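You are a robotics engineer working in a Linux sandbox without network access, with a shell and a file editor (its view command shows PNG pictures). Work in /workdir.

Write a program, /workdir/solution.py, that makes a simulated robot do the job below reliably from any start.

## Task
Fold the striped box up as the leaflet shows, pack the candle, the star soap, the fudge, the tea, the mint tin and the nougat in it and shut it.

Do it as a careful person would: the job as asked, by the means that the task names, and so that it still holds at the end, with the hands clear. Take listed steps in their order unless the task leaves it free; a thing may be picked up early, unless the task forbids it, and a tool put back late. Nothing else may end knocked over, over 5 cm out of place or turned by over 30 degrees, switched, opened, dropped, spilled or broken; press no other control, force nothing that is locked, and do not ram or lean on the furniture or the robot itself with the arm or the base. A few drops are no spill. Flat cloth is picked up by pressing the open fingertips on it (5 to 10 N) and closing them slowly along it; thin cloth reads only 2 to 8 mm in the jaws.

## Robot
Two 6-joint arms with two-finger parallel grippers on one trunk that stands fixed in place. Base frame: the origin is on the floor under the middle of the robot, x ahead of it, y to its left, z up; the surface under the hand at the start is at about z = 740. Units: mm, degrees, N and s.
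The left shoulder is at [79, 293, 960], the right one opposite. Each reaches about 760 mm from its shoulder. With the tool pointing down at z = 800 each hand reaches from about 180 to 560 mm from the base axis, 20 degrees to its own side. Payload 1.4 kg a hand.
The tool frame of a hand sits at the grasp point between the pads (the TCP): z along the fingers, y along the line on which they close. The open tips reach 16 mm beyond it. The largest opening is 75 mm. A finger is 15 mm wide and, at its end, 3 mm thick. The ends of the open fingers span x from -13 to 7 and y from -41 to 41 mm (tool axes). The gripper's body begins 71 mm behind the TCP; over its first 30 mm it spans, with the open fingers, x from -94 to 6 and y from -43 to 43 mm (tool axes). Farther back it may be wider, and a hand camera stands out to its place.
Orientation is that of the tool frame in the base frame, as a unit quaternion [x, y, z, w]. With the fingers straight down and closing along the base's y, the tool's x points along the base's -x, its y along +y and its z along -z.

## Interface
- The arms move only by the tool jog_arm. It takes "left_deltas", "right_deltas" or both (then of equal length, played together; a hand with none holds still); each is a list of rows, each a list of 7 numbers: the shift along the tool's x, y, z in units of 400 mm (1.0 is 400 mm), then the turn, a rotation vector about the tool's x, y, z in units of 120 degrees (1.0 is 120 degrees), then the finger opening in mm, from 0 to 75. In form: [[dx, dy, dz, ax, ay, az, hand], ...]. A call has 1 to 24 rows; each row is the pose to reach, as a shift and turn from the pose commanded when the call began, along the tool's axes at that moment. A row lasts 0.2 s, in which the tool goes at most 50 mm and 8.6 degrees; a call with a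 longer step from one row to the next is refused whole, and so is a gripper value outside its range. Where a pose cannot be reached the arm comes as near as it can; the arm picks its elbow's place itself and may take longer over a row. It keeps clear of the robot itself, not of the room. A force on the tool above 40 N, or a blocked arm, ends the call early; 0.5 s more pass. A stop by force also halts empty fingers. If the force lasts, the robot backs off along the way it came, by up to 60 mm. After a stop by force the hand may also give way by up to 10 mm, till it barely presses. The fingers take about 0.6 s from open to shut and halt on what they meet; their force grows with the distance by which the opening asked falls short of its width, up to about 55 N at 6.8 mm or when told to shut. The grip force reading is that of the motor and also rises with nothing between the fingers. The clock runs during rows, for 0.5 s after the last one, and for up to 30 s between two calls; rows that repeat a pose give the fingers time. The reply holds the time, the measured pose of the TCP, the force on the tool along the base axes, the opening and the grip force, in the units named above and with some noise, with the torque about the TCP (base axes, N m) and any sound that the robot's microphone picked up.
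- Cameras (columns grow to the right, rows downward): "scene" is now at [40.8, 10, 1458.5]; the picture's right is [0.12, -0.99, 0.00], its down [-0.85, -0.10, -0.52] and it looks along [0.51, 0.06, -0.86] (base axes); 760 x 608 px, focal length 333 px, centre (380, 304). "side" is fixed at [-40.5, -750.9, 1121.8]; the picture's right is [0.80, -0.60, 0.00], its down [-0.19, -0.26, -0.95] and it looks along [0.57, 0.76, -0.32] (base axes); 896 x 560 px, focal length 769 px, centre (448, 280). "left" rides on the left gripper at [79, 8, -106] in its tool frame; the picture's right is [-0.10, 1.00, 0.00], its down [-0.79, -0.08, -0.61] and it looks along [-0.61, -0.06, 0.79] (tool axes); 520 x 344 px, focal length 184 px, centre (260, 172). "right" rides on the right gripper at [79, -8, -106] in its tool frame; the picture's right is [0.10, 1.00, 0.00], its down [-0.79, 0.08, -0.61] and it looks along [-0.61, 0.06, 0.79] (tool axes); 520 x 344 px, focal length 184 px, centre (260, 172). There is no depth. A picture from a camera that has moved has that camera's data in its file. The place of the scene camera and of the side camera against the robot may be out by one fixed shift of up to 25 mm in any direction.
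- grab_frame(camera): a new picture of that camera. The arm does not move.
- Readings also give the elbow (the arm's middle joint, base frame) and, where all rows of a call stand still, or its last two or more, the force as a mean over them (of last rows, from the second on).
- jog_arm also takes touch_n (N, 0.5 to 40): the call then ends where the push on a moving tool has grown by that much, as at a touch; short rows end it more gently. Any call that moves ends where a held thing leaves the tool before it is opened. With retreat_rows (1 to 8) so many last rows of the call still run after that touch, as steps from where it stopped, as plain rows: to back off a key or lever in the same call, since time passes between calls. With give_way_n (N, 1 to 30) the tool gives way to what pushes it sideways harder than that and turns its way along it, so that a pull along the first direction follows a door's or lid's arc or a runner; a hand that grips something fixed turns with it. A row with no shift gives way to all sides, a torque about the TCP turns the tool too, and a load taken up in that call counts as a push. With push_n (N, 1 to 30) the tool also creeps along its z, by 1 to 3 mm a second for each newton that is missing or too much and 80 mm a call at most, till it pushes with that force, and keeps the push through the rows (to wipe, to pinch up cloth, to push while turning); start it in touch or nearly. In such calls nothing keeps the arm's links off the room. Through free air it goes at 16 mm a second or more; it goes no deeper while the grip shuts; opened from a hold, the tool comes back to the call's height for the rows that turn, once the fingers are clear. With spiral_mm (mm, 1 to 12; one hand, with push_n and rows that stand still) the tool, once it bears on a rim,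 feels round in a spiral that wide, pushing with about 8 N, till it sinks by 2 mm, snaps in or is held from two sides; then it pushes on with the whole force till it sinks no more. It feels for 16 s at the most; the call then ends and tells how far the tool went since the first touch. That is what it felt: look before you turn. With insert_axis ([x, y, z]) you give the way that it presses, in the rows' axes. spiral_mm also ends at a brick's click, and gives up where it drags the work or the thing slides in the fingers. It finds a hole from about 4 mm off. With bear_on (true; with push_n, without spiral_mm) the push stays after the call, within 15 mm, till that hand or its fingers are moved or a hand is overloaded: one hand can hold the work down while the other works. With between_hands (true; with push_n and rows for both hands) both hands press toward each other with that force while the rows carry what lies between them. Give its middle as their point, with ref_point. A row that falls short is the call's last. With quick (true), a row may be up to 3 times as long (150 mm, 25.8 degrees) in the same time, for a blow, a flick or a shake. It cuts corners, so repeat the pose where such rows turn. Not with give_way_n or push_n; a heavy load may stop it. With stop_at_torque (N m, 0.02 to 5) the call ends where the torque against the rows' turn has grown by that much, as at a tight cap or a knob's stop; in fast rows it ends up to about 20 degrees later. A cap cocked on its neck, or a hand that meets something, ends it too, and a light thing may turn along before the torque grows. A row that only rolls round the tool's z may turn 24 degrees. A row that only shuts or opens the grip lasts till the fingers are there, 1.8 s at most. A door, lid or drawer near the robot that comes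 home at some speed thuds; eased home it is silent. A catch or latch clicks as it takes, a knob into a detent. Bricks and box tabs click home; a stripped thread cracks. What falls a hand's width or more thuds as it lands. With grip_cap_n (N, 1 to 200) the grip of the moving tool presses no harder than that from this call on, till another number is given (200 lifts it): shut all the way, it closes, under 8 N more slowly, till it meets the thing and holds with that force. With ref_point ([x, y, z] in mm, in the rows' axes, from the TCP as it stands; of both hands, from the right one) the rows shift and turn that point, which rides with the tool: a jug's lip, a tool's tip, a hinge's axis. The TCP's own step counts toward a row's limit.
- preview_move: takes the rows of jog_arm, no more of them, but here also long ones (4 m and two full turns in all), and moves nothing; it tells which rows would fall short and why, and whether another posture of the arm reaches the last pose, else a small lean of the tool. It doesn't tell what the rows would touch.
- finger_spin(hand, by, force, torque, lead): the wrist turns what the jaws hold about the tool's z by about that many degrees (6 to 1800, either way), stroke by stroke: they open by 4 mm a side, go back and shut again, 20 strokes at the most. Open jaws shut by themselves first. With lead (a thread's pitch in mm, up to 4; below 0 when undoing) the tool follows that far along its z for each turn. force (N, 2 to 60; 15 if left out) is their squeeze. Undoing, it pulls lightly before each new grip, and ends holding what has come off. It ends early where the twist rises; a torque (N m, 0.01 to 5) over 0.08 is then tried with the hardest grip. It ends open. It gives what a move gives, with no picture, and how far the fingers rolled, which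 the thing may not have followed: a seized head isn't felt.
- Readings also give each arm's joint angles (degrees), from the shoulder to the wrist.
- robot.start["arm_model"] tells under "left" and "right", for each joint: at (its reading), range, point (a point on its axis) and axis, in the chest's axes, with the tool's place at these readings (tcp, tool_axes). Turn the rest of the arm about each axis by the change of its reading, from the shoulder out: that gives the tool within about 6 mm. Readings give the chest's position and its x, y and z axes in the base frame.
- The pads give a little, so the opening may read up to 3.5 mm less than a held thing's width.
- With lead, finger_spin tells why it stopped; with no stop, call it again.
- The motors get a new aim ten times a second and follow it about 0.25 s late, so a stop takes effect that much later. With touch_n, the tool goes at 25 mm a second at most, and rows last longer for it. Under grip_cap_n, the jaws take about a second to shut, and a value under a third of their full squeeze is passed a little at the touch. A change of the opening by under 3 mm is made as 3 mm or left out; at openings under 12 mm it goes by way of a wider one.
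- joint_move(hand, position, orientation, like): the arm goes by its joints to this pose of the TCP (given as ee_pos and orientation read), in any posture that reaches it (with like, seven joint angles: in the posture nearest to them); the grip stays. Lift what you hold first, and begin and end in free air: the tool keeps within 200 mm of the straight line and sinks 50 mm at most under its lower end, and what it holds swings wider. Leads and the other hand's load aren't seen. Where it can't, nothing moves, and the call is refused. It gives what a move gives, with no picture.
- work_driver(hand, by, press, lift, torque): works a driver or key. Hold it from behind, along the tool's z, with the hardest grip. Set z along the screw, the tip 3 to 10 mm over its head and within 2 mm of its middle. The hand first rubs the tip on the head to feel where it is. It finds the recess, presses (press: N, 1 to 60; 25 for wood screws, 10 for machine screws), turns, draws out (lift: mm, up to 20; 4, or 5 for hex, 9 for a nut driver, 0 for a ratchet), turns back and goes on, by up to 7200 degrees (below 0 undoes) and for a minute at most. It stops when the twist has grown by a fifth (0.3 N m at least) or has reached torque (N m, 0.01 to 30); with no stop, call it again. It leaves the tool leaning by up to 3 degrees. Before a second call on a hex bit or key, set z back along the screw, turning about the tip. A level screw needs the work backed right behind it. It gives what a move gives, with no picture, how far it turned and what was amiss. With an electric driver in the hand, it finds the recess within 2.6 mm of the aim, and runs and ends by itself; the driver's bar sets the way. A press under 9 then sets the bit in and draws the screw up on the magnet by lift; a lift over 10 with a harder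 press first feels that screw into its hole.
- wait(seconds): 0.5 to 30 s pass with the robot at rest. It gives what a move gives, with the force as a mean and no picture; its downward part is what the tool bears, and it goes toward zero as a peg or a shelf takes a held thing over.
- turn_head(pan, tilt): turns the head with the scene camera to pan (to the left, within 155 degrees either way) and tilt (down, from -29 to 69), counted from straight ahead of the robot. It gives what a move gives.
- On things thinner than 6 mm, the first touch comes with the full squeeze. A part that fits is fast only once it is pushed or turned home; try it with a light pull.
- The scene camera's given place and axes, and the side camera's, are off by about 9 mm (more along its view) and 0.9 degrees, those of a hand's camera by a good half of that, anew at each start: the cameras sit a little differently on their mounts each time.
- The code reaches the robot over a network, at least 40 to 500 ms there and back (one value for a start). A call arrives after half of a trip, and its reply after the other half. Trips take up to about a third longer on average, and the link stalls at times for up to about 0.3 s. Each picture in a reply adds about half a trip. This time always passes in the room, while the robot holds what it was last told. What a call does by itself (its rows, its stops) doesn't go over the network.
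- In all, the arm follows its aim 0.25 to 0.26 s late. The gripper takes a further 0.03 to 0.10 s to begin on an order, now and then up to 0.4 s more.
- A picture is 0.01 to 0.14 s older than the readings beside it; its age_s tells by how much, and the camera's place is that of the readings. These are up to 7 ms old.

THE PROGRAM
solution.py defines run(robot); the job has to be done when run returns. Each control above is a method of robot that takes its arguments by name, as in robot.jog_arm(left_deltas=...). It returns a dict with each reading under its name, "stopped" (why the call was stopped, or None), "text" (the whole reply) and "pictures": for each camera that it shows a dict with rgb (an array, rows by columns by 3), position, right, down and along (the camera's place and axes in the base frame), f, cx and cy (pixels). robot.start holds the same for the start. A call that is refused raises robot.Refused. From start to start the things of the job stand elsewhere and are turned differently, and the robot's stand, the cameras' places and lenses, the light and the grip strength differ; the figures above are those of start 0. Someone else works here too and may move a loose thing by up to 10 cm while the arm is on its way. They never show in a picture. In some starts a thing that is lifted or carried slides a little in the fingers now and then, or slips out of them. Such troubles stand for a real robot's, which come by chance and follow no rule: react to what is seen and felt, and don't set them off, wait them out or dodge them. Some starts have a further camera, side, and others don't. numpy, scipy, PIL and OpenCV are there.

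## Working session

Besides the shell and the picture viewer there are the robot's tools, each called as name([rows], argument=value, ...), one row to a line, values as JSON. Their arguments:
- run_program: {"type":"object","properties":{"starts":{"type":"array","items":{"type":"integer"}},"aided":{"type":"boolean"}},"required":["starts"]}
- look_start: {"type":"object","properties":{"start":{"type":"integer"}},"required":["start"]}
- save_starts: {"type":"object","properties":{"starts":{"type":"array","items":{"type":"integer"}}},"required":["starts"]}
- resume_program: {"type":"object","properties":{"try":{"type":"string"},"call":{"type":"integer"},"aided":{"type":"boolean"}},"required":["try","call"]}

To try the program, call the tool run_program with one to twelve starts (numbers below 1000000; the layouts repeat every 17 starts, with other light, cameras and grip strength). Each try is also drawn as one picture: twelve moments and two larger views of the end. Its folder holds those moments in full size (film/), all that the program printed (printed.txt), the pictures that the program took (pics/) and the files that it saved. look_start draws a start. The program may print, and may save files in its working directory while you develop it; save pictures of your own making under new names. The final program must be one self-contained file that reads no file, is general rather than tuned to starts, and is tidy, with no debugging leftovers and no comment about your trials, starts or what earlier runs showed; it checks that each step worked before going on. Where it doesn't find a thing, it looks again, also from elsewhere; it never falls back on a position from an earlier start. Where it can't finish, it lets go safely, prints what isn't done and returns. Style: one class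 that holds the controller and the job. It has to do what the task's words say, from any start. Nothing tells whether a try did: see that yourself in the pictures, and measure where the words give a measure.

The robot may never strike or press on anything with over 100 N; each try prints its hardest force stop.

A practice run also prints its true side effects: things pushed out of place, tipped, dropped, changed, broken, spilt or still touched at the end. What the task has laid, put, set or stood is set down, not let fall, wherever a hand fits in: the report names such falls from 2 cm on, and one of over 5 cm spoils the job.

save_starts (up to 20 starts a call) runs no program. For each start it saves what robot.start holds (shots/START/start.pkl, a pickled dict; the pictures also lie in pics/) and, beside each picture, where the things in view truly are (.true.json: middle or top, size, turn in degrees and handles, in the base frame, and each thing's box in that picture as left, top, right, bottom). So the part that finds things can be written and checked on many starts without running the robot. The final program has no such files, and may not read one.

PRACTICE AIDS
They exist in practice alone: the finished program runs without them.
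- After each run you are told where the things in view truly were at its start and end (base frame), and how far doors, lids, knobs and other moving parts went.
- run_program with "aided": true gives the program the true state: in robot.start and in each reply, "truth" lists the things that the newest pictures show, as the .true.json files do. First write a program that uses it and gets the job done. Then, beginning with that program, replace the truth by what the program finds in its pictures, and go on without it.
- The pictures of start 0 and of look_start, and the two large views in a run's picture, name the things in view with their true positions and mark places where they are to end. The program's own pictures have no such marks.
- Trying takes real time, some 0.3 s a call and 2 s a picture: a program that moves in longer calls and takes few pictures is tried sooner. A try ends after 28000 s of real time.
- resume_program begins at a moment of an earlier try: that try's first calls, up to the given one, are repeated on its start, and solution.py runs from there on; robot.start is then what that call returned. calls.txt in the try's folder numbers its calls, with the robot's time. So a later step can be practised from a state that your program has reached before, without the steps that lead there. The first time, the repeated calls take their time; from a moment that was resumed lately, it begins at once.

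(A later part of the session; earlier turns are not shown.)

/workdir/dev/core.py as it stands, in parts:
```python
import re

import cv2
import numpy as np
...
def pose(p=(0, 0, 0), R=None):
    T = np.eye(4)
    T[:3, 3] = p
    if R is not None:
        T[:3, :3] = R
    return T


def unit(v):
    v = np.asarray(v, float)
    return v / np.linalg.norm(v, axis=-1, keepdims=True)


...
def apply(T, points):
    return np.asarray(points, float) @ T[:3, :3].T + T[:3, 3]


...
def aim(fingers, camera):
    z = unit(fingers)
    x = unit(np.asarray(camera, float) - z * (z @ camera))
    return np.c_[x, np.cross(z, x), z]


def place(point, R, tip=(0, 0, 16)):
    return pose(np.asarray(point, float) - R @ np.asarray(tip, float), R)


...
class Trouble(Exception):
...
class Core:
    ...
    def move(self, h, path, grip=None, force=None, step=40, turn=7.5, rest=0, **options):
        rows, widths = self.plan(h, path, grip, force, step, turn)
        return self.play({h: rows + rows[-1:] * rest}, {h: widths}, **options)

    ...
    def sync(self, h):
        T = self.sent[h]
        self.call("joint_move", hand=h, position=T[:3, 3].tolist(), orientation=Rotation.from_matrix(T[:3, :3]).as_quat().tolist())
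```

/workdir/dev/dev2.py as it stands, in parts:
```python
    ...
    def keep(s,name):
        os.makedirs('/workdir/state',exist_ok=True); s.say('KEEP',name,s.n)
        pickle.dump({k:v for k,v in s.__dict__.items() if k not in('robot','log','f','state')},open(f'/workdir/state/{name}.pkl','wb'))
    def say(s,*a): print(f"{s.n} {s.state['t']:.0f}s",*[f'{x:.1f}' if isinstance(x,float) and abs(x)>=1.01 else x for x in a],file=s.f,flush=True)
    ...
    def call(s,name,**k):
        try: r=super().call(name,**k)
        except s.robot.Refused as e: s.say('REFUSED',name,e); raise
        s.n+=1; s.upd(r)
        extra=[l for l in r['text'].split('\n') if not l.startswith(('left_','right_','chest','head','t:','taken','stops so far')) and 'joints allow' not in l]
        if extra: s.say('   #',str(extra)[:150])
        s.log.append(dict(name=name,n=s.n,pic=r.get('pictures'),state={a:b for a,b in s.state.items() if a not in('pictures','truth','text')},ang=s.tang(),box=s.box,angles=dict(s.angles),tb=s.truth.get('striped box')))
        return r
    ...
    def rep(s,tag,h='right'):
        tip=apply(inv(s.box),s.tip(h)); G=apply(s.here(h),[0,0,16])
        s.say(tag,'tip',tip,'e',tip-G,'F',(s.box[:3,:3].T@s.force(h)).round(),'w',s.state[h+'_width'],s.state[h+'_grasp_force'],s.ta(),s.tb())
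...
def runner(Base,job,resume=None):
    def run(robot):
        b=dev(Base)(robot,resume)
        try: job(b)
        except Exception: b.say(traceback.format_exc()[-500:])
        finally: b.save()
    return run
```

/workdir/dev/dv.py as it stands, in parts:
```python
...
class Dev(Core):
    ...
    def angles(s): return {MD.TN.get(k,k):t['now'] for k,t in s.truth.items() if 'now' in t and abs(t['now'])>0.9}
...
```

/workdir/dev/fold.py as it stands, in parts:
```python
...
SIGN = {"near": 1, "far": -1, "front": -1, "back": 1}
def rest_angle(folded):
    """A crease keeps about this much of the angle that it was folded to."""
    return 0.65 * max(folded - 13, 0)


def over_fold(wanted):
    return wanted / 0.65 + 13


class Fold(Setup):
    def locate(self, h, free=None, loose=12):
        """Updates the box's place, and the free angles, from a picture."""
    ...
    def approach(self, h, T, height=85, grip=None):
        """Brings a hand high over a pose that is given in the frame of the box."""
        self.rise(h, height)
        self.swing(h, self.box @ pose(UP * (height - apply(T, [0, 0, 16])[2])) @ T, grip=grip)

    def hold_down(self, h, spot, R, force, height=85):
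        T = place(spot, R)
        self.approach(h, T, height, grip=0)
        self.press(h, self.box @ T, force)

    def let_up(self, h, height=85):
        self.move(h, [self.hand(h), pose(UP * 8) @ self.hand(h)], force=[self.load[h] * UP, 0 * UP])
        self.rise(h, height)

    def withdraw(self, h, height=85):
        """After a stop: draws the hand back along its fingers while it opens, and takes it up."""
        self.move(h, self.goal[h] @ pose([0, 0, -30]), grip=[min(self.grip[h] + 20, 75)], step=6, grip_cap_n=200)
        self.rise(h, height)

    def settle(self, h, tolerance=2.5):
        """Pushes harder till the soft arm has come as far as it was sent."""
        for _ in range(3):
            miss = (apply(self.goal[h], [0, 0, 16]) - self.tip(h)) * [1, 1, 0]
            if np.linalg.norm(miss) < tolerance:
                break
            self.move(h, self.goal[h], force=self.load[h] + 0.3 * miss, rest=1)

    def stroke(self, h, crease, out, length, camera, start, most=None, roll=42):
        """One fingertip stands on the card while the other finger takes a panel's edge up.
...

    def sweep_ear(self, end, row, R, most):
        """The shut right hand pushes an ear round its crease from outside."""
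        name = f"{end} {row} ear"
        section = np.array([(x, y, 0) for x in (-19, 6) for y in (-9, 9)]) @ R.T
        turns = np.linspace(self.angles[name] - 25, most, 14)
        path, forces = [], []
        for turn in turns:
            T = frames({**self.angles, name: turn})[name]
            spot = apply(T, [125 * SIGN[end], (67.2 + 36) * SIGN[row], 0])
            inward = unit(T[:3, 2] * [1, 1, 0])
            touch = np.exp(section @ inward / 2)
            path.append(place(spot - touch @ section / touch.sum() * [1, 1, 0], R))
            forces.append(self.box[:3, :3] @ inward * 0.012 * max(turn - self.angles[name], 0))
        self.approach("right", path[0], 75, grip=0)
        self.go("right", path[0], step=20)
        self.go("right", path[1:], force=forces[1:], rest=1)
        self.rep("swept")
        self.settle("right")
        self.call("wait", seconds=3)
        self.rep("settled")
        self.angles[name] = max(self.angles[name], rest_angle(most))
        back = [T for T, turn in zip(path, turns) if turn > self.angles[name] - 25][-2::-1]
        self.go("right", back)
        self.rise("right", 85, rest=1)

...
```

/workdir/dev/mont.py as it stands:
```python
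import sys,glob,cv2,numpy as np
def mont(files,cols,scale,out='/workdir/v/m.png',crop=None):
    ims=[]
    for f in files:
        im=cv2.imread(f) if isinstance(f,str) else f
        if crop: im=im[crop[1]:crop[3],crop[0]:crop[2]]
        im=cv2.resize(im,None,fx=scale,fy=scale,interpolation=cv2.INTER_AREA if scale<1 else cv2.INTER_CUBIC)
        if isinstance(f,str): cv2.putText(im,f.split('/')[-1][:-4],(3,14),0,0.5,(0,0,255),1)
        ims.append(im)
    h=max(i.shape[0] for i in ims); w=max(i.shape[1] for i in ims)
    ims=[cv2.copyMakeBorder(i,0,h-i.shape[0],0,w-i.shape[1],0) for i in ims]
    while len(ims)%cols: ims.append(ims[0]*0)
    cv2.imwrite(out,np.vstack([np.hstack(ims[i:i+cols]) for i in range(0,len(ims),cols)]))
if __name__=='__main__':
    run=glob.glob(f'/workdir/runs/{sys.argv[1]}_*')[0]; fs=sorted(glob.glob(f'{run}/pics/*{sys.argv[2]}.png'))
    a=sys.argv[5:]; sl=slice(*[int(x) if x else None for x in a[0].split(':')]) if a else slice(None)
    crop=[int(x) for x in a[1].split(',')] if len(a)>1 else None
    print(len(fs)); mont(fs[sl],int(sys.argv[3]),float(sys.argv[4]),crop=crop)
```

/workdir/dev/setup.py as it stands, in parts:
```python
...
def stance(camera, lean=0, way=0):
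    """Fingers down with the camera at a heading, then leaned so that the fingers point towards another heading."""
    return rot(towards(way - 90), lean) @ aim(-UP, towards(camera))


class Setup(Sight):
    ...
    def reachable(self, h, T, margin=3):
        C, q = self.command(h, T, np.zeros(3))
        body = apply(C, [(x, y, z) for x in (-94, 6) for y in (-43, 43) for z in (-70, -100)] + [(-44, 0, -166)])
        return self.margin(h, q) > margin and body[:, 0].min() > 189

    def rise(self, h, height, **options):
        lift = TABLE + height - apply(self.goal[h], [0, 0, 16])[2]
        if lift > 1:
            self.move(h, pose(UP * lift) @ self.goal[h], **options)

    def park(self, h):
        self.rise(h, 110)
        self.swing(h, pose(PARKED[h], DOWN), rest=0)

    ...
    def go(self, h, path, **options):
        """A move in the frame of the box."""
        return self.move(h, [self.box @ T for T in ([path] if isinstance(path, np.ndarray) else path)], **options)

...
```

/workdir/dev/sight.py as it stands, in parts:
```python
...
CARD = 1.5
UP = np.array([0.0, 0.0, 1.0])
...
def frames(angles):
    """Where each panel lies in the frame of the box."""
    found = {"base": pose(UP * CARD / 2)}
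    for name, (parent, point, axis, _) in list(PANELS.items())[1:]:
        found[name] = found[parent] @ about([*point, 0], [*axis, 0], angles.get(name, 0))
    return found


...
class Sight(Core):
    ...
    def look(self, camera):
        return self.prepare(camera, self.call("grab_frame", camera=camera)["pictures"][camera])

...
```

```bash
cd /workdir; python3 - <<'EOF_PY'
s=open('dev/fold.py').read()
a=s.index("    def sweep_ear(")
new='''    def within_reach(self, h, path, height=0):
        lifted = [pose(UP * (height - apply(T, [0, 0, 16])[2])) @ T for T in (path[0], path[-1]) if height]
        return all(self.reachable(h, self.box @ T) for T in path + lifted)

    def ear_path(self, end, row, R, turns):
        name, path, pushes = f"{end} {row} ear", [], []
        finger = np.array([(x, y, 0) for x in (-19, 6) for y in (-9, 9)] + [(x, y, 16) for x in (-13, 6) for y in (-3, 3)]) - [0, 0, 16]
        finger = finger @ R.T * [1, 1, 0]
        for turn in turns:
            T = frames({**self.angles, name: turn})[name]
            inward = unit(T[:3, 2] * [1, 1, 0])
            touch = np.exp(finger @ inward / 2)
            path.append(place(apply(T, [125 * SIGN[end], (67.2 + 36) * SIGN[row], 0]) - touch @ finger / touch.sum(), R))
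            pushes.append(self.box[:3, :3] @ inward * 0.012 * max(turn - self.angles[name], 0))
        return path, pushes

    def sweep_ear(self, end, row, most):
        """The shut right hand pushes an ear round its crease from outside."""
        name = f"{end} {row} ear"
        turns = np.linspace(self.angles[name] - 25, most, 14)
        for lean in 0, 10, 20, 30:
            path, pushes = self.ear_path(end, row, rot("y", lean) @ stance(0, 15 * (row == "back"), 270), turns)
            if self.within_reach("right", path, 75):
                break
        self.approach("right", path[0], 75, grip=0)
        self.go("right", path[0], step=20)
        self.go("right", path[1:], force=pushes[1:], rest=1)
        self.rep(f"swept lean {lean}")
        self.settle("right")
        self.call("wait", seconds=3)
        self.rep("settled")
        self.angles[name] = max(self.angles[name], rest_angle(most))
        self.go("right", [T for T, turn in zip(path, turns) if turn > self.angles[name] - 25][-2::-1])
        self.rise("right", 85, rest=1)

    def fold_ears(self, row, wanted, least):
        for end in "far", "near":
            name, extra = f"{end} {row} ear", 0
            for _ in range(4):
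                if self.angles[name] > least:
                    break
                self.sweep_ear(end, row, over_fold(wanted) + extra)
                self.locate("right", {name: 15, end + " side": 8}, 4)
                extra += wanted - self.angles[name]
            else:
                raise Trouble(f"the {name} didn't fold")

    def front_ears(self):
        self.hold_down("left", [0, -160, CARD], stance(0, 40, 90), 18)
        self.rep("holder", "left")
        self.fold_ears("front", 80, 68)
        self.let_up("left")
'''
s=s[:a]+new
open('dev/fold.py','w').write(s)
EOF_PY
cat > solution.py <<'EOF_S'
import sys; sys.path.insert(0,'/workdir/dev')
from dev2 import *
from fold import *
def job(b):
    b.front_ears(); b.keep('d'); b.look('scene')
run=runner(Fold,job,'c')
EOF_S
```

```text
(no output)
```

resume_program(try="runs/027_start12", call=187, aided=true)

```text
start 12: the program ran to its end; ended at 457 s after 27 calls; force stops 0; side effects: none; picture: runs/028_start12/film.png
truly, at the start (base frame, mm): striped box middle [349.0, -190.0, 741.0], turned 172.0 degrees; candle middle [415.0, 219.0, 759.0], turned 26.0 degrees; striped box inside top [349.0, -192.0, 742.0], turned 172.0 degrees; star soap middle [479.0, 247.0, 758.0], turned 13.0 degrees; fudge middle [444.0, 144.0, 758.0], turned 109.0 degrees; tea middle [509.0, 170.0, 759.0], turned 28.0 degrees; mint tin middle [474.0, 70.0, 758.0], turned 10.0 degrees; nougat middle [539.0, 96.0, 758.0], turned 116.0 degrees; striped box front wall middle [363.0, -96.0, 741.0], turned to -0.0 degrees (shut 90.0, open 0.0); striped box wall top middle [367.0, -68.0, 741.0], turned to -0.0 degrees (shut 90.0, open 0.0); striped box inner wall middle [371.0, -40.0, 741.0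], turned to -0.0 degrees (shut 90.0, open 0.0); striped box right front ear middle [248.0, -78.0, 741.0], turned to -0.0 degrees (shut 90.0, open 0.0); striped box right side middle [233.0, -173.0, 741.0], turned to -0.0 degrees (shut 90.0, open 0.0); treats board middle [477.0, 157.0, 744.0], turned 22.0 degrees; striped box left front ear middle [479.0, -112.0, 741.0], turned to -0.0 degrees (shut 90.0, open 0.0); striped box left side middle [465.0, -207.0, 741.0], turned to -0.0 degrees (shut 90.0, open 0.0)
truly, at the end (base frame, mm): striped box middle [399.0, -204.0, 741.0], turned 177.0 degrees; candle middle [415.0, 219.0, 759.0], turned 26.0 degrees; striped box inside top [399.0, -205.0, 742.0], turned 177.0 degrees; star soap middle [479.0, 247.0, 758.0], turned 13.0 degrees; fudge middle [444.0, 144.0, 758.0], turned 109.0 degrees; tea middle [509.0, 170.0, 759.0], turned 28.0 degrees; mint tin middle [474.0, 70.0, 758.0], turned 10.0 degrees; nougat middle [539.0, 96.0, 758.0], turned 116.0 degrees; striped box right front ear middle [308.0, -103.0, 766.0], turned to 0.6 degrees (shut 90.0, open 0.0); striped box inner wall middle [406.0, -52.0, 741.0], turned to 0.2 degrees (shut 90.0, open 0.0); striped box wall top middle [405.0, -80.0, 741.0], turned to -0.1 degrees (shut 90.0, open 0.0); striped box right side middle [303.0, -199.0, 767.0], turned to 77.2 degrees (shut 90.0, open 0.0); striped box front wall middle [404.0, -108.0, 741.0], turned to -0.2 degrees (shut 90.0, open 0.0); striped box left front ear middle [497.0, -112.0, 767.0], turned to 5.6 degrees (shut 90.0, open 0.0); striped box right back ear middle [298.0, -294.0, 766.0], turned to -0.5 degrees (shut 90.0, open 0.0); striped box left side middle [495.0, -208.0, 767.0], turned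 to 79.4 degrees (shut 90.0, open 0.0)
truly, parts that move: striped box front wall turns from 90 (shut) to 0 (open) degrees: -0 at the start, -3.6 to 0.5 on the way, -0.2 at the end; striped box wall top turns from 90 (shut) to 0 (open) degrees: -0 at the start, -0.3 to 1 on the way, -0.1 at the end; striped box inner wall turns from 90 (shut) to 0 (open) degrees: -0 at the start, -0 to 1.6 on the way, 0.2 at the end; striped box right front ear turns from 90 (shut) to 0 (open) degrees: -0 at the start, -0.1 to 3.3 on the way, 0.6 at the end; striped box right side turns from 90 (shut) to 0 (open) degrees: -0 at the start, -0 to 136.2 on the way, 77.2 at the end; striped box left front ear turns from 90 (shut) to 0 (open) degrees: -0 at the start, -4.5 to 7.1 on the way, 5.6 at the end; striped box left side turns from 90 (shut) to 0 (open) degrees: -0 at the start, -0 to 139.8 on the way, 79.4 at the end; striped box back wall turns from 90 (shut) to 0 (open) degrees: -0 at the start, -0 to 0.2 on the way, 0 at the end
```

```bash
cd /workdir; cut -c1-190 runs/028_start12/log.txt; tail -3 runs/027_start12/calls.txt | cut -c1-200
```

```text
191 415s holder tip [   1.  -160.9   -2.9] e [ 1.  -0.9 -2.9] F [ 1. -1. 20.] w 0.0 45.3 ns=77 fs=78 [402 -198 0 y177 t0]
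194 424s swept lean 10 tip [-72.  -62.2  43.3] e [-14.6 -12.2   4.3] F [ 1. -4.  3.] w 0.0 45.1 front=-4 inner=2 ns=76 ffe=7 fs=123 [401 -199 1 y177 t1]
198 431s settled tip [-59.9 -51.3  41.2] e [-2.5 -1.3  2.2] F [ 2.  1. -0.] w 0.0 44.9 ns=76 ffe=6 fs=80 [398 -200 0 y176 t0]
201 435s   see right 0.74 66 [0.4 2.8 0.3] -1.4 ffe 80>80~15(6) fs 79>82~1(80)
204 443s swept lean 0 tip [ 64.7 -63.3  40.4] e [ -2.7 -13.8   1.3] F [ 1. -4.  2.] w 0.0 44.8 ns=132 ffe=6 fs=80 [398 -200 0 y176 t0]
208 450s settled tip [ 86.  -15.8  40. ] e [18.6 33.7  1. ] F [-0. -1.  1.] w 0.0 44.9 ns=114 ffe=6 fs=79 [400 -205 0 y177 t0]
211 453s   see right 0.92 96 [ 1.4  5.3 -0. ] 1.4 nfe 80>80~15(1) ns 78>78~8(77)
213 456s KEEP d 213
185 406.3 s jog_arm
186 407.8 s jog_arm
187 408.1 s grab_frame
```

```bash
cd /workdir; python3 - <<'EOF_PY'
s=open('dev/fold.py').read()
a=s.index("    def ear_path(")
new='''    def twist_panel(self, h, grasp, most, opening=36, clear=85):
        """Pinches a panel and turns it round its crease, lets it set, and brings it back to where it will rest.

        grasp gives the hand's pose for an angle of the crease, from the angle at the pinch on."""
        start, rest = grasp.start, max(rest_angle(most), grasp.start)
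        self.go(h, grasp(start), grip=opening, step=15, rest=1)
        self.go(h, grasp(start), grip=0, rest=4, grip_cap_n=30)
        self.rep("pinched", h)
        self.go(h, [grasp(turn) for turn in np.linspace(start, most, 20)[1:]], rest=16)
        self.rep("twisted", h)
        self.go(h, [grasp(turn) for turn in np.linspace(most, rest + 4, 8)[1:]])
        self.go(h, grasp(rest + 4), grip=20, rest=2, grip_cap_n=200)

    def turn_ear(self, end, row, most):
        name = f"{end} {row} ear"
        height = 35 if row == "front" else 38
        for lean, lead in [(lean, lead) for lean in (0, 10, 20) for lead in (0, 10, 20)]:
            def grasp(turn):
                T = frames({end + " side": 90, name: turn})[name]
                tail = T[:3, 1] * SIGN[row] * SIGN[end]
                return place(apply(T, [(91 + height) * SIGN[end], (67.2 + 39) * SIGN[row], 0]), rot("y", lean) @ aim(-UP, -tail), (-3.5, 0, 16))
            grasp.start = self.angles[name] + lead
            if self.within_reach("right", [grasp(turn) for turn in np.linspace(grasp.start, most, 8)], 75):
                break
        self.say("ear", name, lean, lead)
        self.approach("right", grasp(grasp.start), 75, grip=40)
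        self.twist_panel("right", grasp, most, 40)
        self.angles[name] = rest_angle(most)
        self.rise("right", 90, rest=1)

    def fold_ears(self, row, wanted, least):
        for end in "far", "near":
            name, extra = f"{end} {row} ear", 0
            for _ in range(3):
                if self.angles[name] > least:
                    break
                self.turn_ear(end, row, over_fold(wanted) + extra)
                self.locate("right", {name: 15, end + " side": 8}, 4)
                extra += wanted - self.angles[name]
            else:
                raise Trouble(f"the {name} didn't fold")

    def front_ears(self):
        self.hold_down("left", [-20, -165, CARD], stance(0, 42, 90), 18)
        self.rep("holder", "left")
        self.fold_ears("front", 82, 68)
        self.let_up("left")
'''
s=s[:a]+new
open('dev/fold.py','w').write(s)
EOF_PY
```

```text
(no output)
```

resume_program(try="runs/027_start12", call=187, aided=true)

```text
start 12: the program ran to its end; ended at 471 s after 26 calls; force stops 0; side effects: none; picture: runs/029_start12/film.png
truly, at the start (base frame, mm): striped box middle [349.0, -190.0, 741.0], turned 172.0 degrees; candle middle [415.0, 219.0, 759.0], turned 26.0 degrees; striped box inside top [349.0, -192.0, 742.0], turned 172.0 degrees; star soap middle [479.0, 247.0, 758.0], turned 13.0 degrees; fudge middle [444.0, 144.0, 758.0], turned 109.0 degrees; tea middle [509.0, 170.0, 759.0], turned 28.0 degrees; mint tin middle [474.0, 70.0, 758.0], turned 10.0 degrees; nougat middle [539.0, 96.0, 758.0], turned 116.0 degrees; striped box front wall middle [363.0, -96.0, 741.0], turned to -0.0 degrees (shut 90.0, open 0.0); striped box wall top middle [367.0, -68.0, 741.0], turned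 to -0.0 degrees (shut 90.0, open 0.0); striped box inner wall middle [371.0, -40.0, 741.0], turned to -0.0 degrees (shut 90.0, open 0.0); striped box right front ear middle [248.0, -78.0, 741.0], turned to -0.0 degrees (shut 90.0, open 0.0); striped box right side middle [233.0, -173.0, 741.0], turned to -0.0 degrees (shut 90.0, open 0.0); treats board middle [477.0, 157.0, 744.0], turned 22.0 degrees; striped box left front ear middle [479.0, -112.0, 741.0], turned to -0.0 degrees (shut 90.0, open 0.0); striped box left side middle [465.0, -207.0, 741.0], turned to -0.0 degrees (shut 90.0, open 0.0)
truly, at the end (base frame, mm): striped box middle [401.0, -198.0, 741.0], turned 177.0 degrees; candle middle [415.0, 219.0, 759.0], turned 26.0 degrees; striped box inside top [401.0, -199.0, 742.0], turned 177.0 degrees; star soap middle [479.0, 247.0, 758.0], turned 13.0 degrees; fudge middle [444.0, 144.0, 758.0], turned 109.0 degrees; tea middle [509.0, 170.0, 759.0], turned 28.0 degrees; mint tin middle [474.0, 70.0, 758.0], turned 10.0 degrees; nougat middle [539.0, 96.0, 758.0], turned 116.0 degrees; striped box right front ear middle [336.0, -123.0, 772.0], turned to 79.5 degrees (shut 90.0, open 0.0); striped box inner wall middle [408.0, -46.0, 741.0], turned to 0.1 degrees (shut 90.0, open 0.0); striped box wall top middle [407.0, -74.0, 741.0], turned to -0.1 degrees (shut 90.0, open 0.0); striped box right side middle [305.0, -194.0, 767.0], turned to 77.3 degrees (shut 90.0, open 0.0); striped box front wall middle [406.0, -103.0, 741.0], turned to -0.0 degrees (shut 90.0, open 0.0); striped box left front ear middle [472.0, -129.0, 771.0], turned to 79.1 degrees (shut 90.0, open 0.0); striped box left side middle [497.0, -203.0, 767.0], turned to 79.9 degrees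 (shut 90.0, open 0.0); striped box right back ear middle [300.0, -289.0, 766.0], turned to -0.0 degrees (shut 90.0, open 0.0)
truly, parts that move: striped box front wall turns from 90 (shut) to 0 (open) degrees: -0 at the start, -0.2 to 0.5 on the way, -0 at the end; striped box wall top turns from 90 (shut) to 0 (open) degrees: -0 at the start, -0.2 to -0 on the way, -0.1 at the end; striped box inner wall turns from 90 (shut) to 0 (open) degrees: -0 at the start, -0 to 0.2 on the way, 0.1 at the end; striped box right front ear turns from 90 (shut) to 0 (open) degrees: -0 at the start, -0 to 138.9 on the way, 79.5 at the end; striped box right side turns from 90 (shut) to 0 (open) degrees: -0 at the start, -0 to 89.6 on the way, 77.3 at the end; striped box left front ear turns from 90 (shut) to 0 (open) degrees: -0 at the start, -0.7 to 138.3 on the way, 79.1 at the end; striped box left side turns from 90 (shut) to 0 (open) degrees: -0 at the start, -0 to 90.7 on the way, 79.9 at the end; striped box right back ear turns from 90 (shut) to 0 (open) degrees: -0 at the start, -0 to -0 on the way, -0 at the end
```

```bash
cd /workdir; cut -c1-190 runs/029_start12/log.txt
```

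```text
191 416s holder tip [ -19.5 -166.2   -3.7] e [ 0.5 -1.2 -3.2] F [ 0. -2. 19.] w 0.0 45.2 ns=77 fs=78 [402 -198 0 y177 t0]
191 416s ear far front ear 0 0
195 428s pinched tip [ -91.9 -110.1   37.4] e [-0.9 -0.4  1.7] F [1. 0. 1.] w 0.7 56.0 ns=77 fs=91 [402 -198 0 y177 t0]
197 437s twisted tip [-62.4 -34.3  37.8] e [0.8 0.7 2. ] F [-3. -1.  1.] w 0.7 56.0 ns=77 ffe=138 fs=91 [402 -198 0 y177 t0]
201 443s   see right 0.91 95 [-2.   0.2  0.2] 0.0 ffe 82>81~2(79) fs 79>82~1(80)
201 443s ear near front ear 0 0
204 453s pinched tip [  93.1 -101.6   37.3] e [2.1 1.1 1.6] F [-0. -0.  0.] w 1.4 31.4 ns=89 ffe=79 fs=80 [402 -198 0 y177 t0]
206 461s twisted tip [ 69.7 -39.4  36.5] e [1.9 1.  0.8] F [-1. -0.  0.] w 1.4 30.8 nfe=139 ns=90 ffe=79 fs=80 [402 -198 1 y177 t1]
210 468s   see right 0.90 110 [ 1.7 -0.4  0.2] 0.1 nfe 82>82~15(80) ns 78>78~1(77)
212 471s KEEP d 212
```

```bash
cd /workdir; python3 - <<'EOF_PY'
s=open('dev/fold.py').read()
s+='''
    def bend_inner_wall(self):
        """Takes the inner wall off the table, so that a finger gets behind it."""
        above = place([25, -130, 0], aim(-UP, U))
        self.approach("right", above, 85, grip=75)
        self.locate("right", {"inner": 3})
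        for _ in range(8):
            start = self.angles["top"] + self.angles["inner"]
            if start > 40:
                return
            most = None if start < 27 else 105
            try:
                self.stroke("right", np.array([25, -124, 0]), -V, 52.5, U, start, most, 42 if most is None else 24)
            except Trouble:
                self.withdraw("right")
                self.approach("right", above, 85, grip=75)
            self.angles["top"] = self.angles["inner"] = (48 if most else start + 10) / 2
            self.locate("right", {"inner": 15})
        raise Trouble("the inner wall didn't come up")

    def roll_course(self, lean, tilt):
        """The left hand's way as it raises the front wall and takes the inner wall over the ears."""
        polar = lambda out, up, radius, angle: (out + radius * cos(angle), up + radius * sin(angle))
        course = [((108, 14), 0), ((92, 15), 0), ((77, 18), 0)]
        course += [(polar(0, 0, 74, angle), np.clip(1.1 * (angle - 25), 0, 48)) for angle in range(20, 111, 10)]
        course += [(spot, (6 - spot[0]) / cos(lean)) for spot in (polar(-3, 53, 29, angle) for angle in range(160, 241, 10))]
        R = rot("y", tilt) @ stance(0, lean, 90)
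        return [place([0, -69.5 - out, up], R, (0, -width / 2 - 1.5, 16)) for (out, up), width in course], [width for _, width in course]

    def front_wall(self):
        self.hold_down("right", [40, 15, CARD], stance(0, 32, 270), 22)
        self.rep("holder")
        for lean, tilt in (22, 0), (22, 12), (22, 24), (28, 24), (30, 32):
            path, widths = self.roll_course(lean, tilt)
            if self.within_reach("left", path, 75):
                break
        self.say("roll", lean, tilt)
        self.approach("left", path[0], 75, grip=0)
        self.go("left", path[0], step=20)
        for i in range(1, len(path), 3):
            self.go("left", path[i:i + 3], grip=widths[i:i + 3], step=6)
            self.look("scene"); self.look("left")
            self.rep(f"roll {i}", "left")
        self.let_up("right")
'''
open('dev/fold.py','w').write(s)
EOF_PY
cat > solution.py <<'EOF_S'
import sys; sys.path.insert(0,'/workdir/dev')
from dev2 import *
from fold import *
def job(b):
    b.bend_inner_wall(); b.keep('e'); b.front_wall(); b.keep('f')
    b.move('left',b.goal['left'],grip=0,rest=5,grip_cap_n=30); b.look('scene'); b.look('left'); b.rep('squeezed','left')
run=runner(Fold,job,'d')
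EOF_S
```

```text
(no output)
```

resume_program(try="runs/029_start12", call=212, aided=true)

```text
start 12: the program ran to its end; ended at 474 s after 4 calls; force stops 0; side effects: none; picture: runs/030_start12/film.png
truly, at the start (base frame, mm): striped box middle [349.0, -190.0, 741.0], turned 172.0 degrees; candle middle [415.0, 219.0, 759.0], turned 26.0 degrees; striped box inside top [349.0, -192.0, 742.0], turned 172.0 degrees; star soap middle [479.0, 247.0, 758.0], turned 13.0 degrees; fudge middle [444.0, 144.0, 758.0], turned 109.0 degrees; tea middle [509.0, 170.0, 759.0], turned 28.0 degrees; mint tin middle [474.0, 70.0, 758.0], turned 10.0 degrees; nougat middle [539.0, 96.0, 758.0], turned 116.0 degrees; striped box front wall middle [363.0, -96.0, 741.0], turned to -0.0 degrees (shut 90.0, open 0.0); striped box wall top middle [367.0, -68.0, 741.0], turned to -0.0 degrees (shut 90.0, open 0.0); striped box inner wall middle [371.0, -40.0, 741.0], turned to -0.0 degrees (shut 90.0, open 0.0); striped box right front ear middle [248.0, -78.0, 741.0], turned to -0.0 degrees (shut 90.0, open 0.0); striped box right side middle [233.0, -173.0, 741.0], turned to -0.0 degrees (shut 90.0, open 0.0); treats board middle [477.0, 157.0, 744.0], turned 22.0 degrees; striped box left front ear middle [479.0, -112.0, 741.0], turned to -0.0 degrees (shut 90.0, open 0.0); striped box left side middle [465.0, -207.0, 741.0], turned to -0.0 degrees (shut 90.0, open 0.0)
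truly, at the end (base frame, mm): striped box middle [401.0, -198.0, 741.0], turned 177.0 degrees; candle middle [415.0, 219.0, 759.0], turned 26.0 degrees; striped box inside top [401.0, -199.0, 742.0], turned 177.0 degrees; star soap middle [479.0, 247.0, 758.0], turned 13.0 degrees; fudge middle [444.0, 144.0, 758.0], turned 109.0 degrees; tea middle [509.0, 170.0, 759.0], turned 28.0 degrees; mint tin middle [474.0, 70.0, 758.0], turned 10.0 degrees; nougat middle [539.0, 96.0, 758.0], turned 116.0 degrees; striped box wall top middle [407.0, -74.0, 741.0], turned to -0.1 degrees (shut 90.0, open 0.0); striped box inner wall middle [408.0, -46.0, 741.0], turned to 0.1 degrees (shut 90.0, open 0.0); striped box front wall middle [406.0, -103.0, 741.0], turned to -0.0 degrees (shut 90.0, open 0.0); striped box right front ear middle [336.0, -123.0, 772.0], turned to 79.5 degrees (shut 90.0, open 0.0); striped box left front ear middle [472.0, -129.0, 771.0], turned to 79.1 degrees (shut 90.0, open 0.0); striped box right side middle [305.0, -194.0, 767.0], turned to 77.3 degrees (shut 90.0, open 0.0); striped box left side middle [497.0, -203.0, 767.0], turned to 79.9 degrees (shut 90.0, open 0.0); treats board middle [477.0, 157.0, 744.0], turned 22.0 degrees
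truly, parts that move: striped box front wall turns from 90 (shut) to 0 (open) degrees: -0 at the start, -0.2 to 0.5 on the way, -0 at the end; striped box wall top turns from 90 (shut) to 0 (open) degrees: -0 at the start, -0.2 to -0 on the way, -0.1 at the end; striped box inner wall turns from 90 (shut) to 0 (open) degrees: -0 at the start, -0 to 0.2 on the way, 0.1 at the end; striped box right front ear turns from 90 (shut) to 0 (open) degrees: -0 at the start, -0 to 138.9 on the way, 79.5 at the end; striped box right side turns from 90 (shut) to 0 (open) degrees: -0 at the start, -0 to 89.6 on the way, 77.3 at the end; striped box left front ear turns from 90 (shut) to 0 (open) degrees: -0 at the start, -0.7 to 138.3 on the way, 79.1 at the end; striped box left side turns from 90 (shut) to 0 (open) degrees: -0 at the start, -0 to 90.7 on the way, 79.9 at the end; striped box right back ear turns from 90 (shut) to 0 (open) degrees: -0 at the start, -0 to -0 on the way, -0 at the end
```

```bash
cd /workdir; cut -c1-200 runs/030_start12/log.txt
```

```text
214 472s   see right 0.99 109 [1.2 0.3 0.1] -0.1 inner 0>1~2(0)
215 474s    # ['right hand out of reach, approached as far as the arm can: row 2 (row 2: the arm would meet the other arm; short by 24.0 mm and 1.0 degrees)']
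215 474s REFUSED joint_move it found no way there; nothing moved
215 474s ^^^^^^^^^^^^^^^^^^^^^^^^^^^^^^^^^^^^^^^^^^^^^^^^^
  File "/workdir/dev/dev2.py", line 21, in call
    try: r=super().call(name,**k)
           ~~~~~~~~~~~~^^^^^^^^^^
  File "/workdir/dev/core.py", line 173, in call
    reply = getattr(self.robot, name)(**args)
           ~~~~~~~~~~~~^^
Refused: it found no way there; nothing moved
```

```bash
cd /workdir; python3 - <<'EOF_PY'
s=open('dev/core.py').read()
s=s.replace('''        T = self.sent[h]
        self.call("joint_move", hand=h, position=T[:3, 3].tolist(), orientation=Rotation.from_matrix(T[:3, :3]).as_quat().tolist())''','''        """Makes the robot's commanded pose the one that the program keeps."""
        T = self.sent[h]
        with suppress(self.robot.Refused):
            self.call("joint_move", hand=h, position=T[:3, 3].tolist(), orientation=Rotation.from_matrix(T[:3, :3]).as_quat().tolist())''')
s=s.replace("import re\n","import re\nfrom contextlib import suppress\n")
open('dev/core.py','w').write(s)
s=open('dev/fold.py').read()
s=s.replace('''        above = place([25, -130, 0], aim(-UP, U))
''','''        above = place([25, -130, 0], aim(-UP, U))
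        self.park("left")
''')
open('dev/fold.py','w').write(s)
EOF_PY
```

```text
(no output)
```

resume_program(try="runs/029_start12", call=212, aided=true)

```text
start 12: the program ran to its end; ended at 563 s after 65 calls; force stops 0; side effects: none; picture: runs/031_start12/film.png
truly, at the start (base frame, mm): striped box middle [349.0, -190.0, 741.0], turned 172.0 degrees; candle middle [415.0, 219.0, 759.0], turned 26.0 degrees; striped box inside top [349.0, -192.0, 742.0], turned 172.0 degrees; star soap middle [479.0, 247.0, 758.0], turned 13.0 degrees; fudge middle [444.0, 144.0, 758.0], turned 109.0 degrees; tea middle [509.0, 170.0, 759.0], turned 28.0 degrees; mint tin middle [474.0, 70.0, 758.0], turned 10.0 degrees; nougat middle [539.0, 96.0, 758.0], turned 116.0 degrees; striped box front wall middle [363.0, -96.0, 741.0], turned to -0.0 degrees (shut 90.0, open 0.0); striped box wall top middle [367.0, -68.0, 741.0], turned to -0.0 degrees (shut 90.0, open 0.0); striped box inner wall middle [371.0, -40.0, 741.0], turned to -0.0 degrees (shut 90.0, open 0.0); striped box right front ear middle [248.0, -78.0, 741.0], turned to -0.0 degrees (shut 90.0, open 0.0); striped box right side middle [233.0, -173.0, 741.0], turned to -0.0 degrees (shut 90.0, open 0.0); treats board middle [477.0, 157.0, 744.0], turned 22.0 degrees; striped box left front ear middle [479.0, -112.0, 741.0], turned to -0.0 degrees (shut 90.0, open 0.0); striped box left side middle [465.0, -207.0, 741.0], turned to -0.0 degrees (shut 90.0, open 0.0)
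truly, at the end (base frame, mm): striped box middle [398.0, -209.0, 741.0], turned 177.0 degrees; candle middle [415.0, 219.0, 759.0], turned 26.0 degrees; striped box inside top [398.0, -210.0, 742.0], turned 177.0 degrees; star soap middle [479.0, 247.0, 758.0], turned 13.0 degrees; fudge middle [444.0, 144.0, 758.0], turned 109.0 degrees; tea middle [509.0, 170.0, 759.0], turned 28.0 degrees; mint tin middle [474.0, 70.0, 758.0], turned 10.0 degrees; nougat middle [539.0, 96.0, 758.0], turned 116.0 degrees; striped box front wall middle [402.0, -113.0, 741.0], turned to 0.2 degrees (shut 90.0, open 0.0); striped box wall top middle [403.0, -85.0, 741.0], turned to 0.2 degrees (shut 90.0, open 0.0); striped box inner wall middle [404.0, -65.0, 760.0], turned to 47.1 degrees (shut 90.0, open 0.0); striped box left front ear middle [472.0, -132.0, 771.0], turned to 64.3 degrees (shut 90.0, open 0.0); striped box right front ear middle [333.0, -133.0, 772.0], turned to 79.1 degrees (shut 90.0, open 0.0); striped box right side middle [301.0, -205.0, 766.0], turned to 77.2 degrees (shut 90.0, open 0.0); striped box right back ear middle [297.0, -299.0, 766.0], turned to -0.0 degrees (shut 90.0, open 0.0); striped box left side middle [494.0, -213.0, 767.0], turned to 78.8 degrees (shut 90.0, open 0.0)
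truly, parts that move: striped box front wall turns from 90 (shut) to 0 (open) degrees: -0 at the start, -0.2 to 11.8 on the way, 0.2 at the end; striped box wall top turns from 90 (shut) to 0 (open) degrees: -0 at the start, -0.3 to 11.7 on the way, 0.2 at the end; striped box inner wall turns from 90 (shut) to 0 (open) degrees: -0 at the start, -0 to 94.1 on the way, 47.1 at the end; striped box right front ear turns from 90 (shut) to 0 (open) degrees: -0 at the start, -0 to 79.5 on the way, 79.1 at the end; striped box right side turns from 90 (shut) to 0 (open) degrees: -0 at the start, -0 to 77.4 on the way, 77.2 at the end; striped box left front ear turns from 90 (shut) to 0 (open) degrees: -0 at the start, -0 to 79.1 on the way, 64.3 at the end; striped box left side turns from 90 (shut) to 0 (open) degrees: -0 at the start, -0 to 79.9 on the way, 78.8 at the end; striped box right back ear turns from 90 (shut) to 0 (open) degrees: -0 at the start, -0 to -0 on the way, -0 at the end
```

```bash
cd /workdir; cut -c1-200 runs/031_start12/log.txt
```

```text
216 476s   see right 0.99 107 [1.2 0.1 0.2] -0.0 inner 0>1~2(0)
221 483s light tip [  27.  -144.3    2.7] e [ 2.  -1.3 -0.9] F [2. 2. 5.] w 66.2 0.5 nfe=79 ns=77 ffe=79 fs=80 [401 -197 0 y177 t0]
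222 485s closed tip [  26.8 -143.9    0.4] e [ 1.8 -0.9 -3.2] F [-0. -0. 20.] w 63.4 7.2 nfe=79 ns=77 ffe=79 fs=80 [401 -198 0 y177 t0]
223 489s    # ['stopped in row 14 (right hand): the held thing left the tool; the commanded pose is now the measured one']
224 490s rolled tip [  27.5 -129.6   17.5] e [ 2.5  3.  -7.6] F [-0. -7. 19.] w 52.6 0.0 inner=14 nfe=79 ns=77 ffe=70 fs=80 [400 -206 0 y177 t0]
227 494s   see right 0.95 77 [0.5 8.1 0.4] 0.1 inner 6>10~2(14)
231 500s closed tip [  30.5 -135.6   -2.6] e [ 5.5  5.4 -4.1] F [-1. -6. 30.] w 70.9 6.4 inner=14 nfe=79 ns=77 ffe=64 fs=79 [400 -206 0 y177 t0]
232 504s rolled tip [  30.1 -124.6   16.8] e [ 5.1  4.5 -4.1] F [-0. -2. 25.] w 52.6 6.9 top=2 inner=73 nfe=79 ns=77 ffe=64 fs=79 [400 -207 0 y177 t0]
235 508s   see right 0.97 84 [-0.  -0.2  0.8] 0.0 inner 13>24~2(34)
239 514s closed tip [  29.8 -128.4   -1.6] e [ 4.8  4.1 -3.1] F [-2. -5. 29.] w 68.0 4.2 inner=35 nfe=79 ns=77 ffe=64 fs=79 [400 -205 0 y177 t0]
240 516s rolled tip [  31.5 -111.4    2.6] e [ 6.5  5.8 -4.8] F [-1. -4. 30.] w 38.9 0.0 top=12 inner=81 nfe=79 ns=77 ffe=64 fs=79 [400 -205 0 y177 t0]
241 519s shut 31 tip [  29.8 -109.8    6.8] e [ 4.8  3.4 -1. ] F [-1. -0. 24.] w 31.7 0.1 top=12 inner=94 nfe=79 ns=77 ffe=64 fs=79 [400 -205 0 y177 t0]
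244 523s   see right 0.77 81 [-0.1 -7.2  0.4] -0.4 inner 24>35~2(47)
244 523s KEEP e 244
249 532s holder tip [42.2 21.5  0.7] e [ 2.2  6.5 -2.9] F [-3. -1. 20.] w 0.0 35.3 inner=47 nfe=79 ns=77 ffe=64 fs=79 [400 -205 0 y177 t0]
249 532s roll 22 0
254 539s roll 1 tip [  -4.6 -139.7   28.8] e [-4.6  0.7  4.1] F [ 3. -4.  1.] w 0.0 45.3 top=2 inner=57 nfe=79 ns=77 ffe=64 fs=79 [400 -205 0 y177 t0]
257 542s roll 4 tip [  -4.2 -132.3   50.3] e [-4.2 -1.1 -0.6] F [-3.  0. -2.] w 27.7 0.2 front=12 top=6 inner=70 nfe=79 ns=77 ffe=64 fs=79 [400 -205 0 y177 t0]
260 545s roll 7 tip [  -6.9 -104.3   66.9] e [-6.9  1.7  3.6] F [ 4. -3.  0.] w 47.5 0.0 inner=47 nfe=79 ns=77 ffe=64 fs=79 [400 -205 0 y177 t0]
263 548s roll 10 tip [ -4.7 -65.8  63.5] e [-4.7  2.   3.6] F [ 5. -5.  1.] w 47.5 0.1 inner=47 nfe=79 ns=77 ffe=64 fs=79 [400 -205 0 y177 t0]
266 551s roll 13 tip [ -4.2 -57.9  46.7] e [-4.2 -0.   2. ] F [-4.  3.  0.] w 41.8 0.2 inner=47 nfe=79 ns=77 ffe=64 fs=79 [400 -205 0 y177 t0]
269 554s roll 16 tip [ -5.5 -58.   33.7] e [-5.5  1.8  2.7] F [ 5. -3.  0.] w 35.6 0.0 inner=47 nfe=79 ns=77 ffe=64 fs=79 [400 -205 0 y177 t0]
272 556s roll 19 tip [ -3.7 -64.   21.4] e [-3.7  1.1 -1.1] F [-5.  5. -0.] w 25.2 0.0 inner=47 nfe=79 ns=77 ffe=64 fs=79 [400 -205 0 y177 t0]
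274 559s KEEP f 274
277 562s squeezed tip [ -4.1 -63.8  22.9] e [-4.1  1.4  0.3] F [-1.  1. -1.] w 0.0 28.7 inner=47 nfe=79 ns=77 ffe=64 fs=79 [398 -209 0 y177 t0]
```

```bash
cd /workdir; python3 - <<'EOF_PY'
s=open('dev/fold.py').read()
s=s.replace("course = [((108, 14), 0), ((92, 15), 0), ((77, 18), 0)]","course = [((108, 14), 0), ((88, 15), 0), ((70, 18), 0)]")
s=s.replace("polar(0, 0, 74, angle)","polar(0, 0, 67, angle)").replace("polar(-3, 53, 29, angle)","polar(-3, 54, 26, angle)")
s=s.replace('''            self.look("scene"); self.look("left")
''','''            self.look("left"); self.look("right")
''')
open('dev/fold.py','w').write(s)
EOF_PY
cat > solution.py <<'EOF_S'
import sys; sys.path.insert(0,'/workdir/dev')
from dev2 import *
from fold import *
def job(b):
    b.angles.update(top=0,inner=47); b.angles['far front ear']=64; b.locate('right',{'inner':10}); b.front_wall(); b.keep('f')
    b.move('left',b.goal['left'],grip=0,rest=5,grip_cap_n=30); b.look('left'); b.look('scene'); b.rep('squeezed','left')
run=runner(Fold,job,'e')
EOF_S
```

```text
(no output)
```

resume_program(try="runs/031_start12", call=244, aided=true)

```text
start 12: the program ran to its end; ended at 561 s after 34 calls; force stops 0; side effects: treats inner is still touched; picture: runs/032_start12/film.png
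truly, at the start (base frame, mm): striped box middle [349.0, -190.0, 741.0], turned 172.0 degrees; candle middle [415.0, 219.0, 759.0], turned 26.0 degrees; striped box inside top [349.0, -192.0, 742.0], turned 172.0 degrees; star soap middle [479.0, 247.0, 758.0], turned 13.0 degrees; fudge middle [444.0, 144.0, 758.0], turned 109.0 degrees; tea middle [509.0, 170.0, 759.0], turned 28.0 degrees; mint tin middle [474.0, 70.0, 758.0], turned 10.0 degrees; nougat middle [539.0, 96.0, 758.0], turned 116.0 degrees; striped box front wall middle [363.0, -96.0, 741.0], turned to -0.0 degrees (shut 90.0, open 0.0); striped box wall top middle [367.0, -68.0, 741.0], turned to -0.0 degrees (shut 90.0, open 0.0); striped box inner wall middle [371.0, -40.0, 741.0], turned to -0.0 degrees (shut 90.0, open 0.0); striped box right front ear middle [248.0, -78.0, 741.0], turned to -0.0 degrees (shut 90.0, open 0.0); striped box right side middle [233.0, -173.0, 741.0], turned to -0.0 degrees (shut 90.0, open 0.0); treats board middle [477.0, 157.0, 744.0], turned 22.0 degrees; striped box left front ear middle [479.0, -112.0, 741.0], turned to -0.0 degrees (shut 90.0, open 0.0); striped box left side middle [465.0, -207.0, 741.0], turned to -0.0 degrees (shut 90.0, open 0.0)
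truly, at the end (base frame, mm): striped box middle [398.0, -219.0, 741.0], turned 177.0 degrees; candle middle [415.0, 219.0, 759.0], turned 26.0 degrees; striped box inside top [398.0, -221.0, 742.0], turned 177.0 degrees; star soap middle [479.0, 247.0, 758.0], turned 13.0 degrees; fudge middle [444.0, 144.0, 758.0], turned 109.0 degrees; tea middle [509.0, 170.0, 759.0], turned 28.0 degrees; mint tin middle [474.0, 70.0, 758.0], turned 10.0 degrees; nougat middle [539.0, 96.0, 758.0], turned 116.0 degrees; striped box inner wall middle [403.0, -116.0, 755.0], turned to 144.4 degrees (shut 90.0, open 0.0); striped box front wall middle [403.0, -124.0, 742.0], turned to 1.2 degrees (shut 90.0, open 0.0); striped box wall top middle [404.0, -95.0, 742.0], turned to 6.0 degrees (shut 90.0, open 0.0); striped box left front ear middle [470.0, -150.0, 772.0], turned to 79.2 degrees (shut 90.0, open 0.0); striped box right front ear middle [333.0, -144.0, 773.0], turned to 79.5 degrees (shut 90.0, open 0.0); striped box right side middle [301.0, -215.0, 766.0], turned to 76.5 degrees (shut 90.0, open 0.0); striped box right back ear middle [297.0, -310.0, 766.0], turned to -0.0 degrees (shut 90.0, open 0.0); striped box left side middle [494.0, -224.0, 767.0], turned to 78.6 degrees (shut 90.0, open 0.0)
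truly, parts that move: striped box front wall turns from 90 (shut) to 0 (open) degrees: -0 at the start, -0.2 to 15.2 on the way, 1.2 at the end; striped box wall top turns from 90 (shut) to 0 (open) degrees: -0 at the start, -0.3 to 11.7 on the way, 6 at the end; striped box inner wall turns from 90 (shut) to 0 (open) degrees: -0 at the start, -0 to 147.4 on the way, 144.4 at the end; striped box right front ear turns from 90 (shut) to 0 (open) degrees: -0 at the start, -0 to 81.4 on the way, 79.5 at the end; striped box right side turns from 90 (shut) to 0 (open) degrees: -0 at the start, -0 to 77.4 on the way, 76.5 at the end; striped box left front ear turns from 90 (shut) to 0 (open) degrees: -0 at the start, -0 to 81.4 on the way, 79.2 at the end; striped box left side turns from 90 (shut) to 0 (open) degrees: -0 at the start, -0 to 79.9 on the way, 78.6 at the end; striped box right back ear turns from 90 (shut) to 0 (open) degrees: -0 at the start, -0 to -0 on the way, -0 at the end
```

```bash
cd /workdir; cut -c1-200 runs/032_start12/log.txt; python3 dev/mont.py 032 left 3 0.8 -8:
```

```text
245 524s   see right 0.98 92 [-0.4  6.2  0.8] 0.2 inner 47>50~1(47)
250 532s holder tip [41.9 21.2  0.8] e [ 1.9  6.2 -2.8] F [-3. -1. 19.] w 0.0 35.4 inner=47 nfe=79 ns=77 ffe=64 fs=79 [400 -205 0 y177 t0]
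250 532s roll 22 0
255 540s roll 1 tip [  -4.2 -133.3   25.8] e [-4.2  0.6  3.4] F [ 5. -5.  1.] w 0.0 45.5 top=4 inner=68 nfe=79 ns=77 ffe=64 fs=79 [400 -205 0 y177 t0]
258 542s roll 4 tip [  -3.7 -130.2   43.7] e [-3.7 -3.5 -1.9] F [ 0. -2. -2.] w 27.7 0.1 front=15 top=7 inner=76 nfe=79 ns=77 ffe=64 fs=79 [400 -205 0 y177 t0]
261 545s roll 7 tip [  -5.6 -105.3   60.6] e [-5.6 -0.5  4.1] F [ 1. -1.  1.] w 48.2 0.0 front=7 top=5 inner=70 nfe=79 ns=77 ffe=64 fs=79 [400 -205 0 y177 t0]
264 548s roll 10 tip [ -5.3 -73.1  56.2] e [-5.3 -2.9  2.8] F [ 4. -6.  0.] w 48.2 0.4 front=10 top=10 inner=104 nfe=79 ns=77 ffe=64 fs=79 [400 -205 0 y177 t0]
267 550s roll 13 tip [ -5.9 -63.6  48. ] e [-5.9 -4.3  1.6] F [-5.  3. -0.] w 36.0 0.0 front=8 top=10 inner=124 nfe=79 ns=77 ffe=75 fs=79 [400 -205 0 y177 t0]
270 552s roll 16 tip [ -5.8 -61.2  37.7] e [-5.8 -0.1  3.6] F [-3.  2.  1.] w 33.1 0.1 front=4 top=10 inner=137 nfe=79 ns=77 ffe=79 fs=79 [400 -205 0 y177 t0]
273 554s roll 19 tip [ -6.3 -63.5  28.3] e [-6.3  2.4  1.8] F [ 4. -3.  1.] w 23.4 0.1 front=2 top=8 inner=147 nfe=81 ns=77 ffe=81 fs=79 [400 -205 0 y177 t0]
275 558s KEEP f 275
278 560s squeezed tip [ -5.3 -63.7  28. ] e [-5.3  2.1  1.6] F [-1.  1.  1.] w 0.0 45.7 top=6 inner=144 nfe=80 ns=76 ffe=79 fs=79 [398 -219 0 y177 t0]
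8
```

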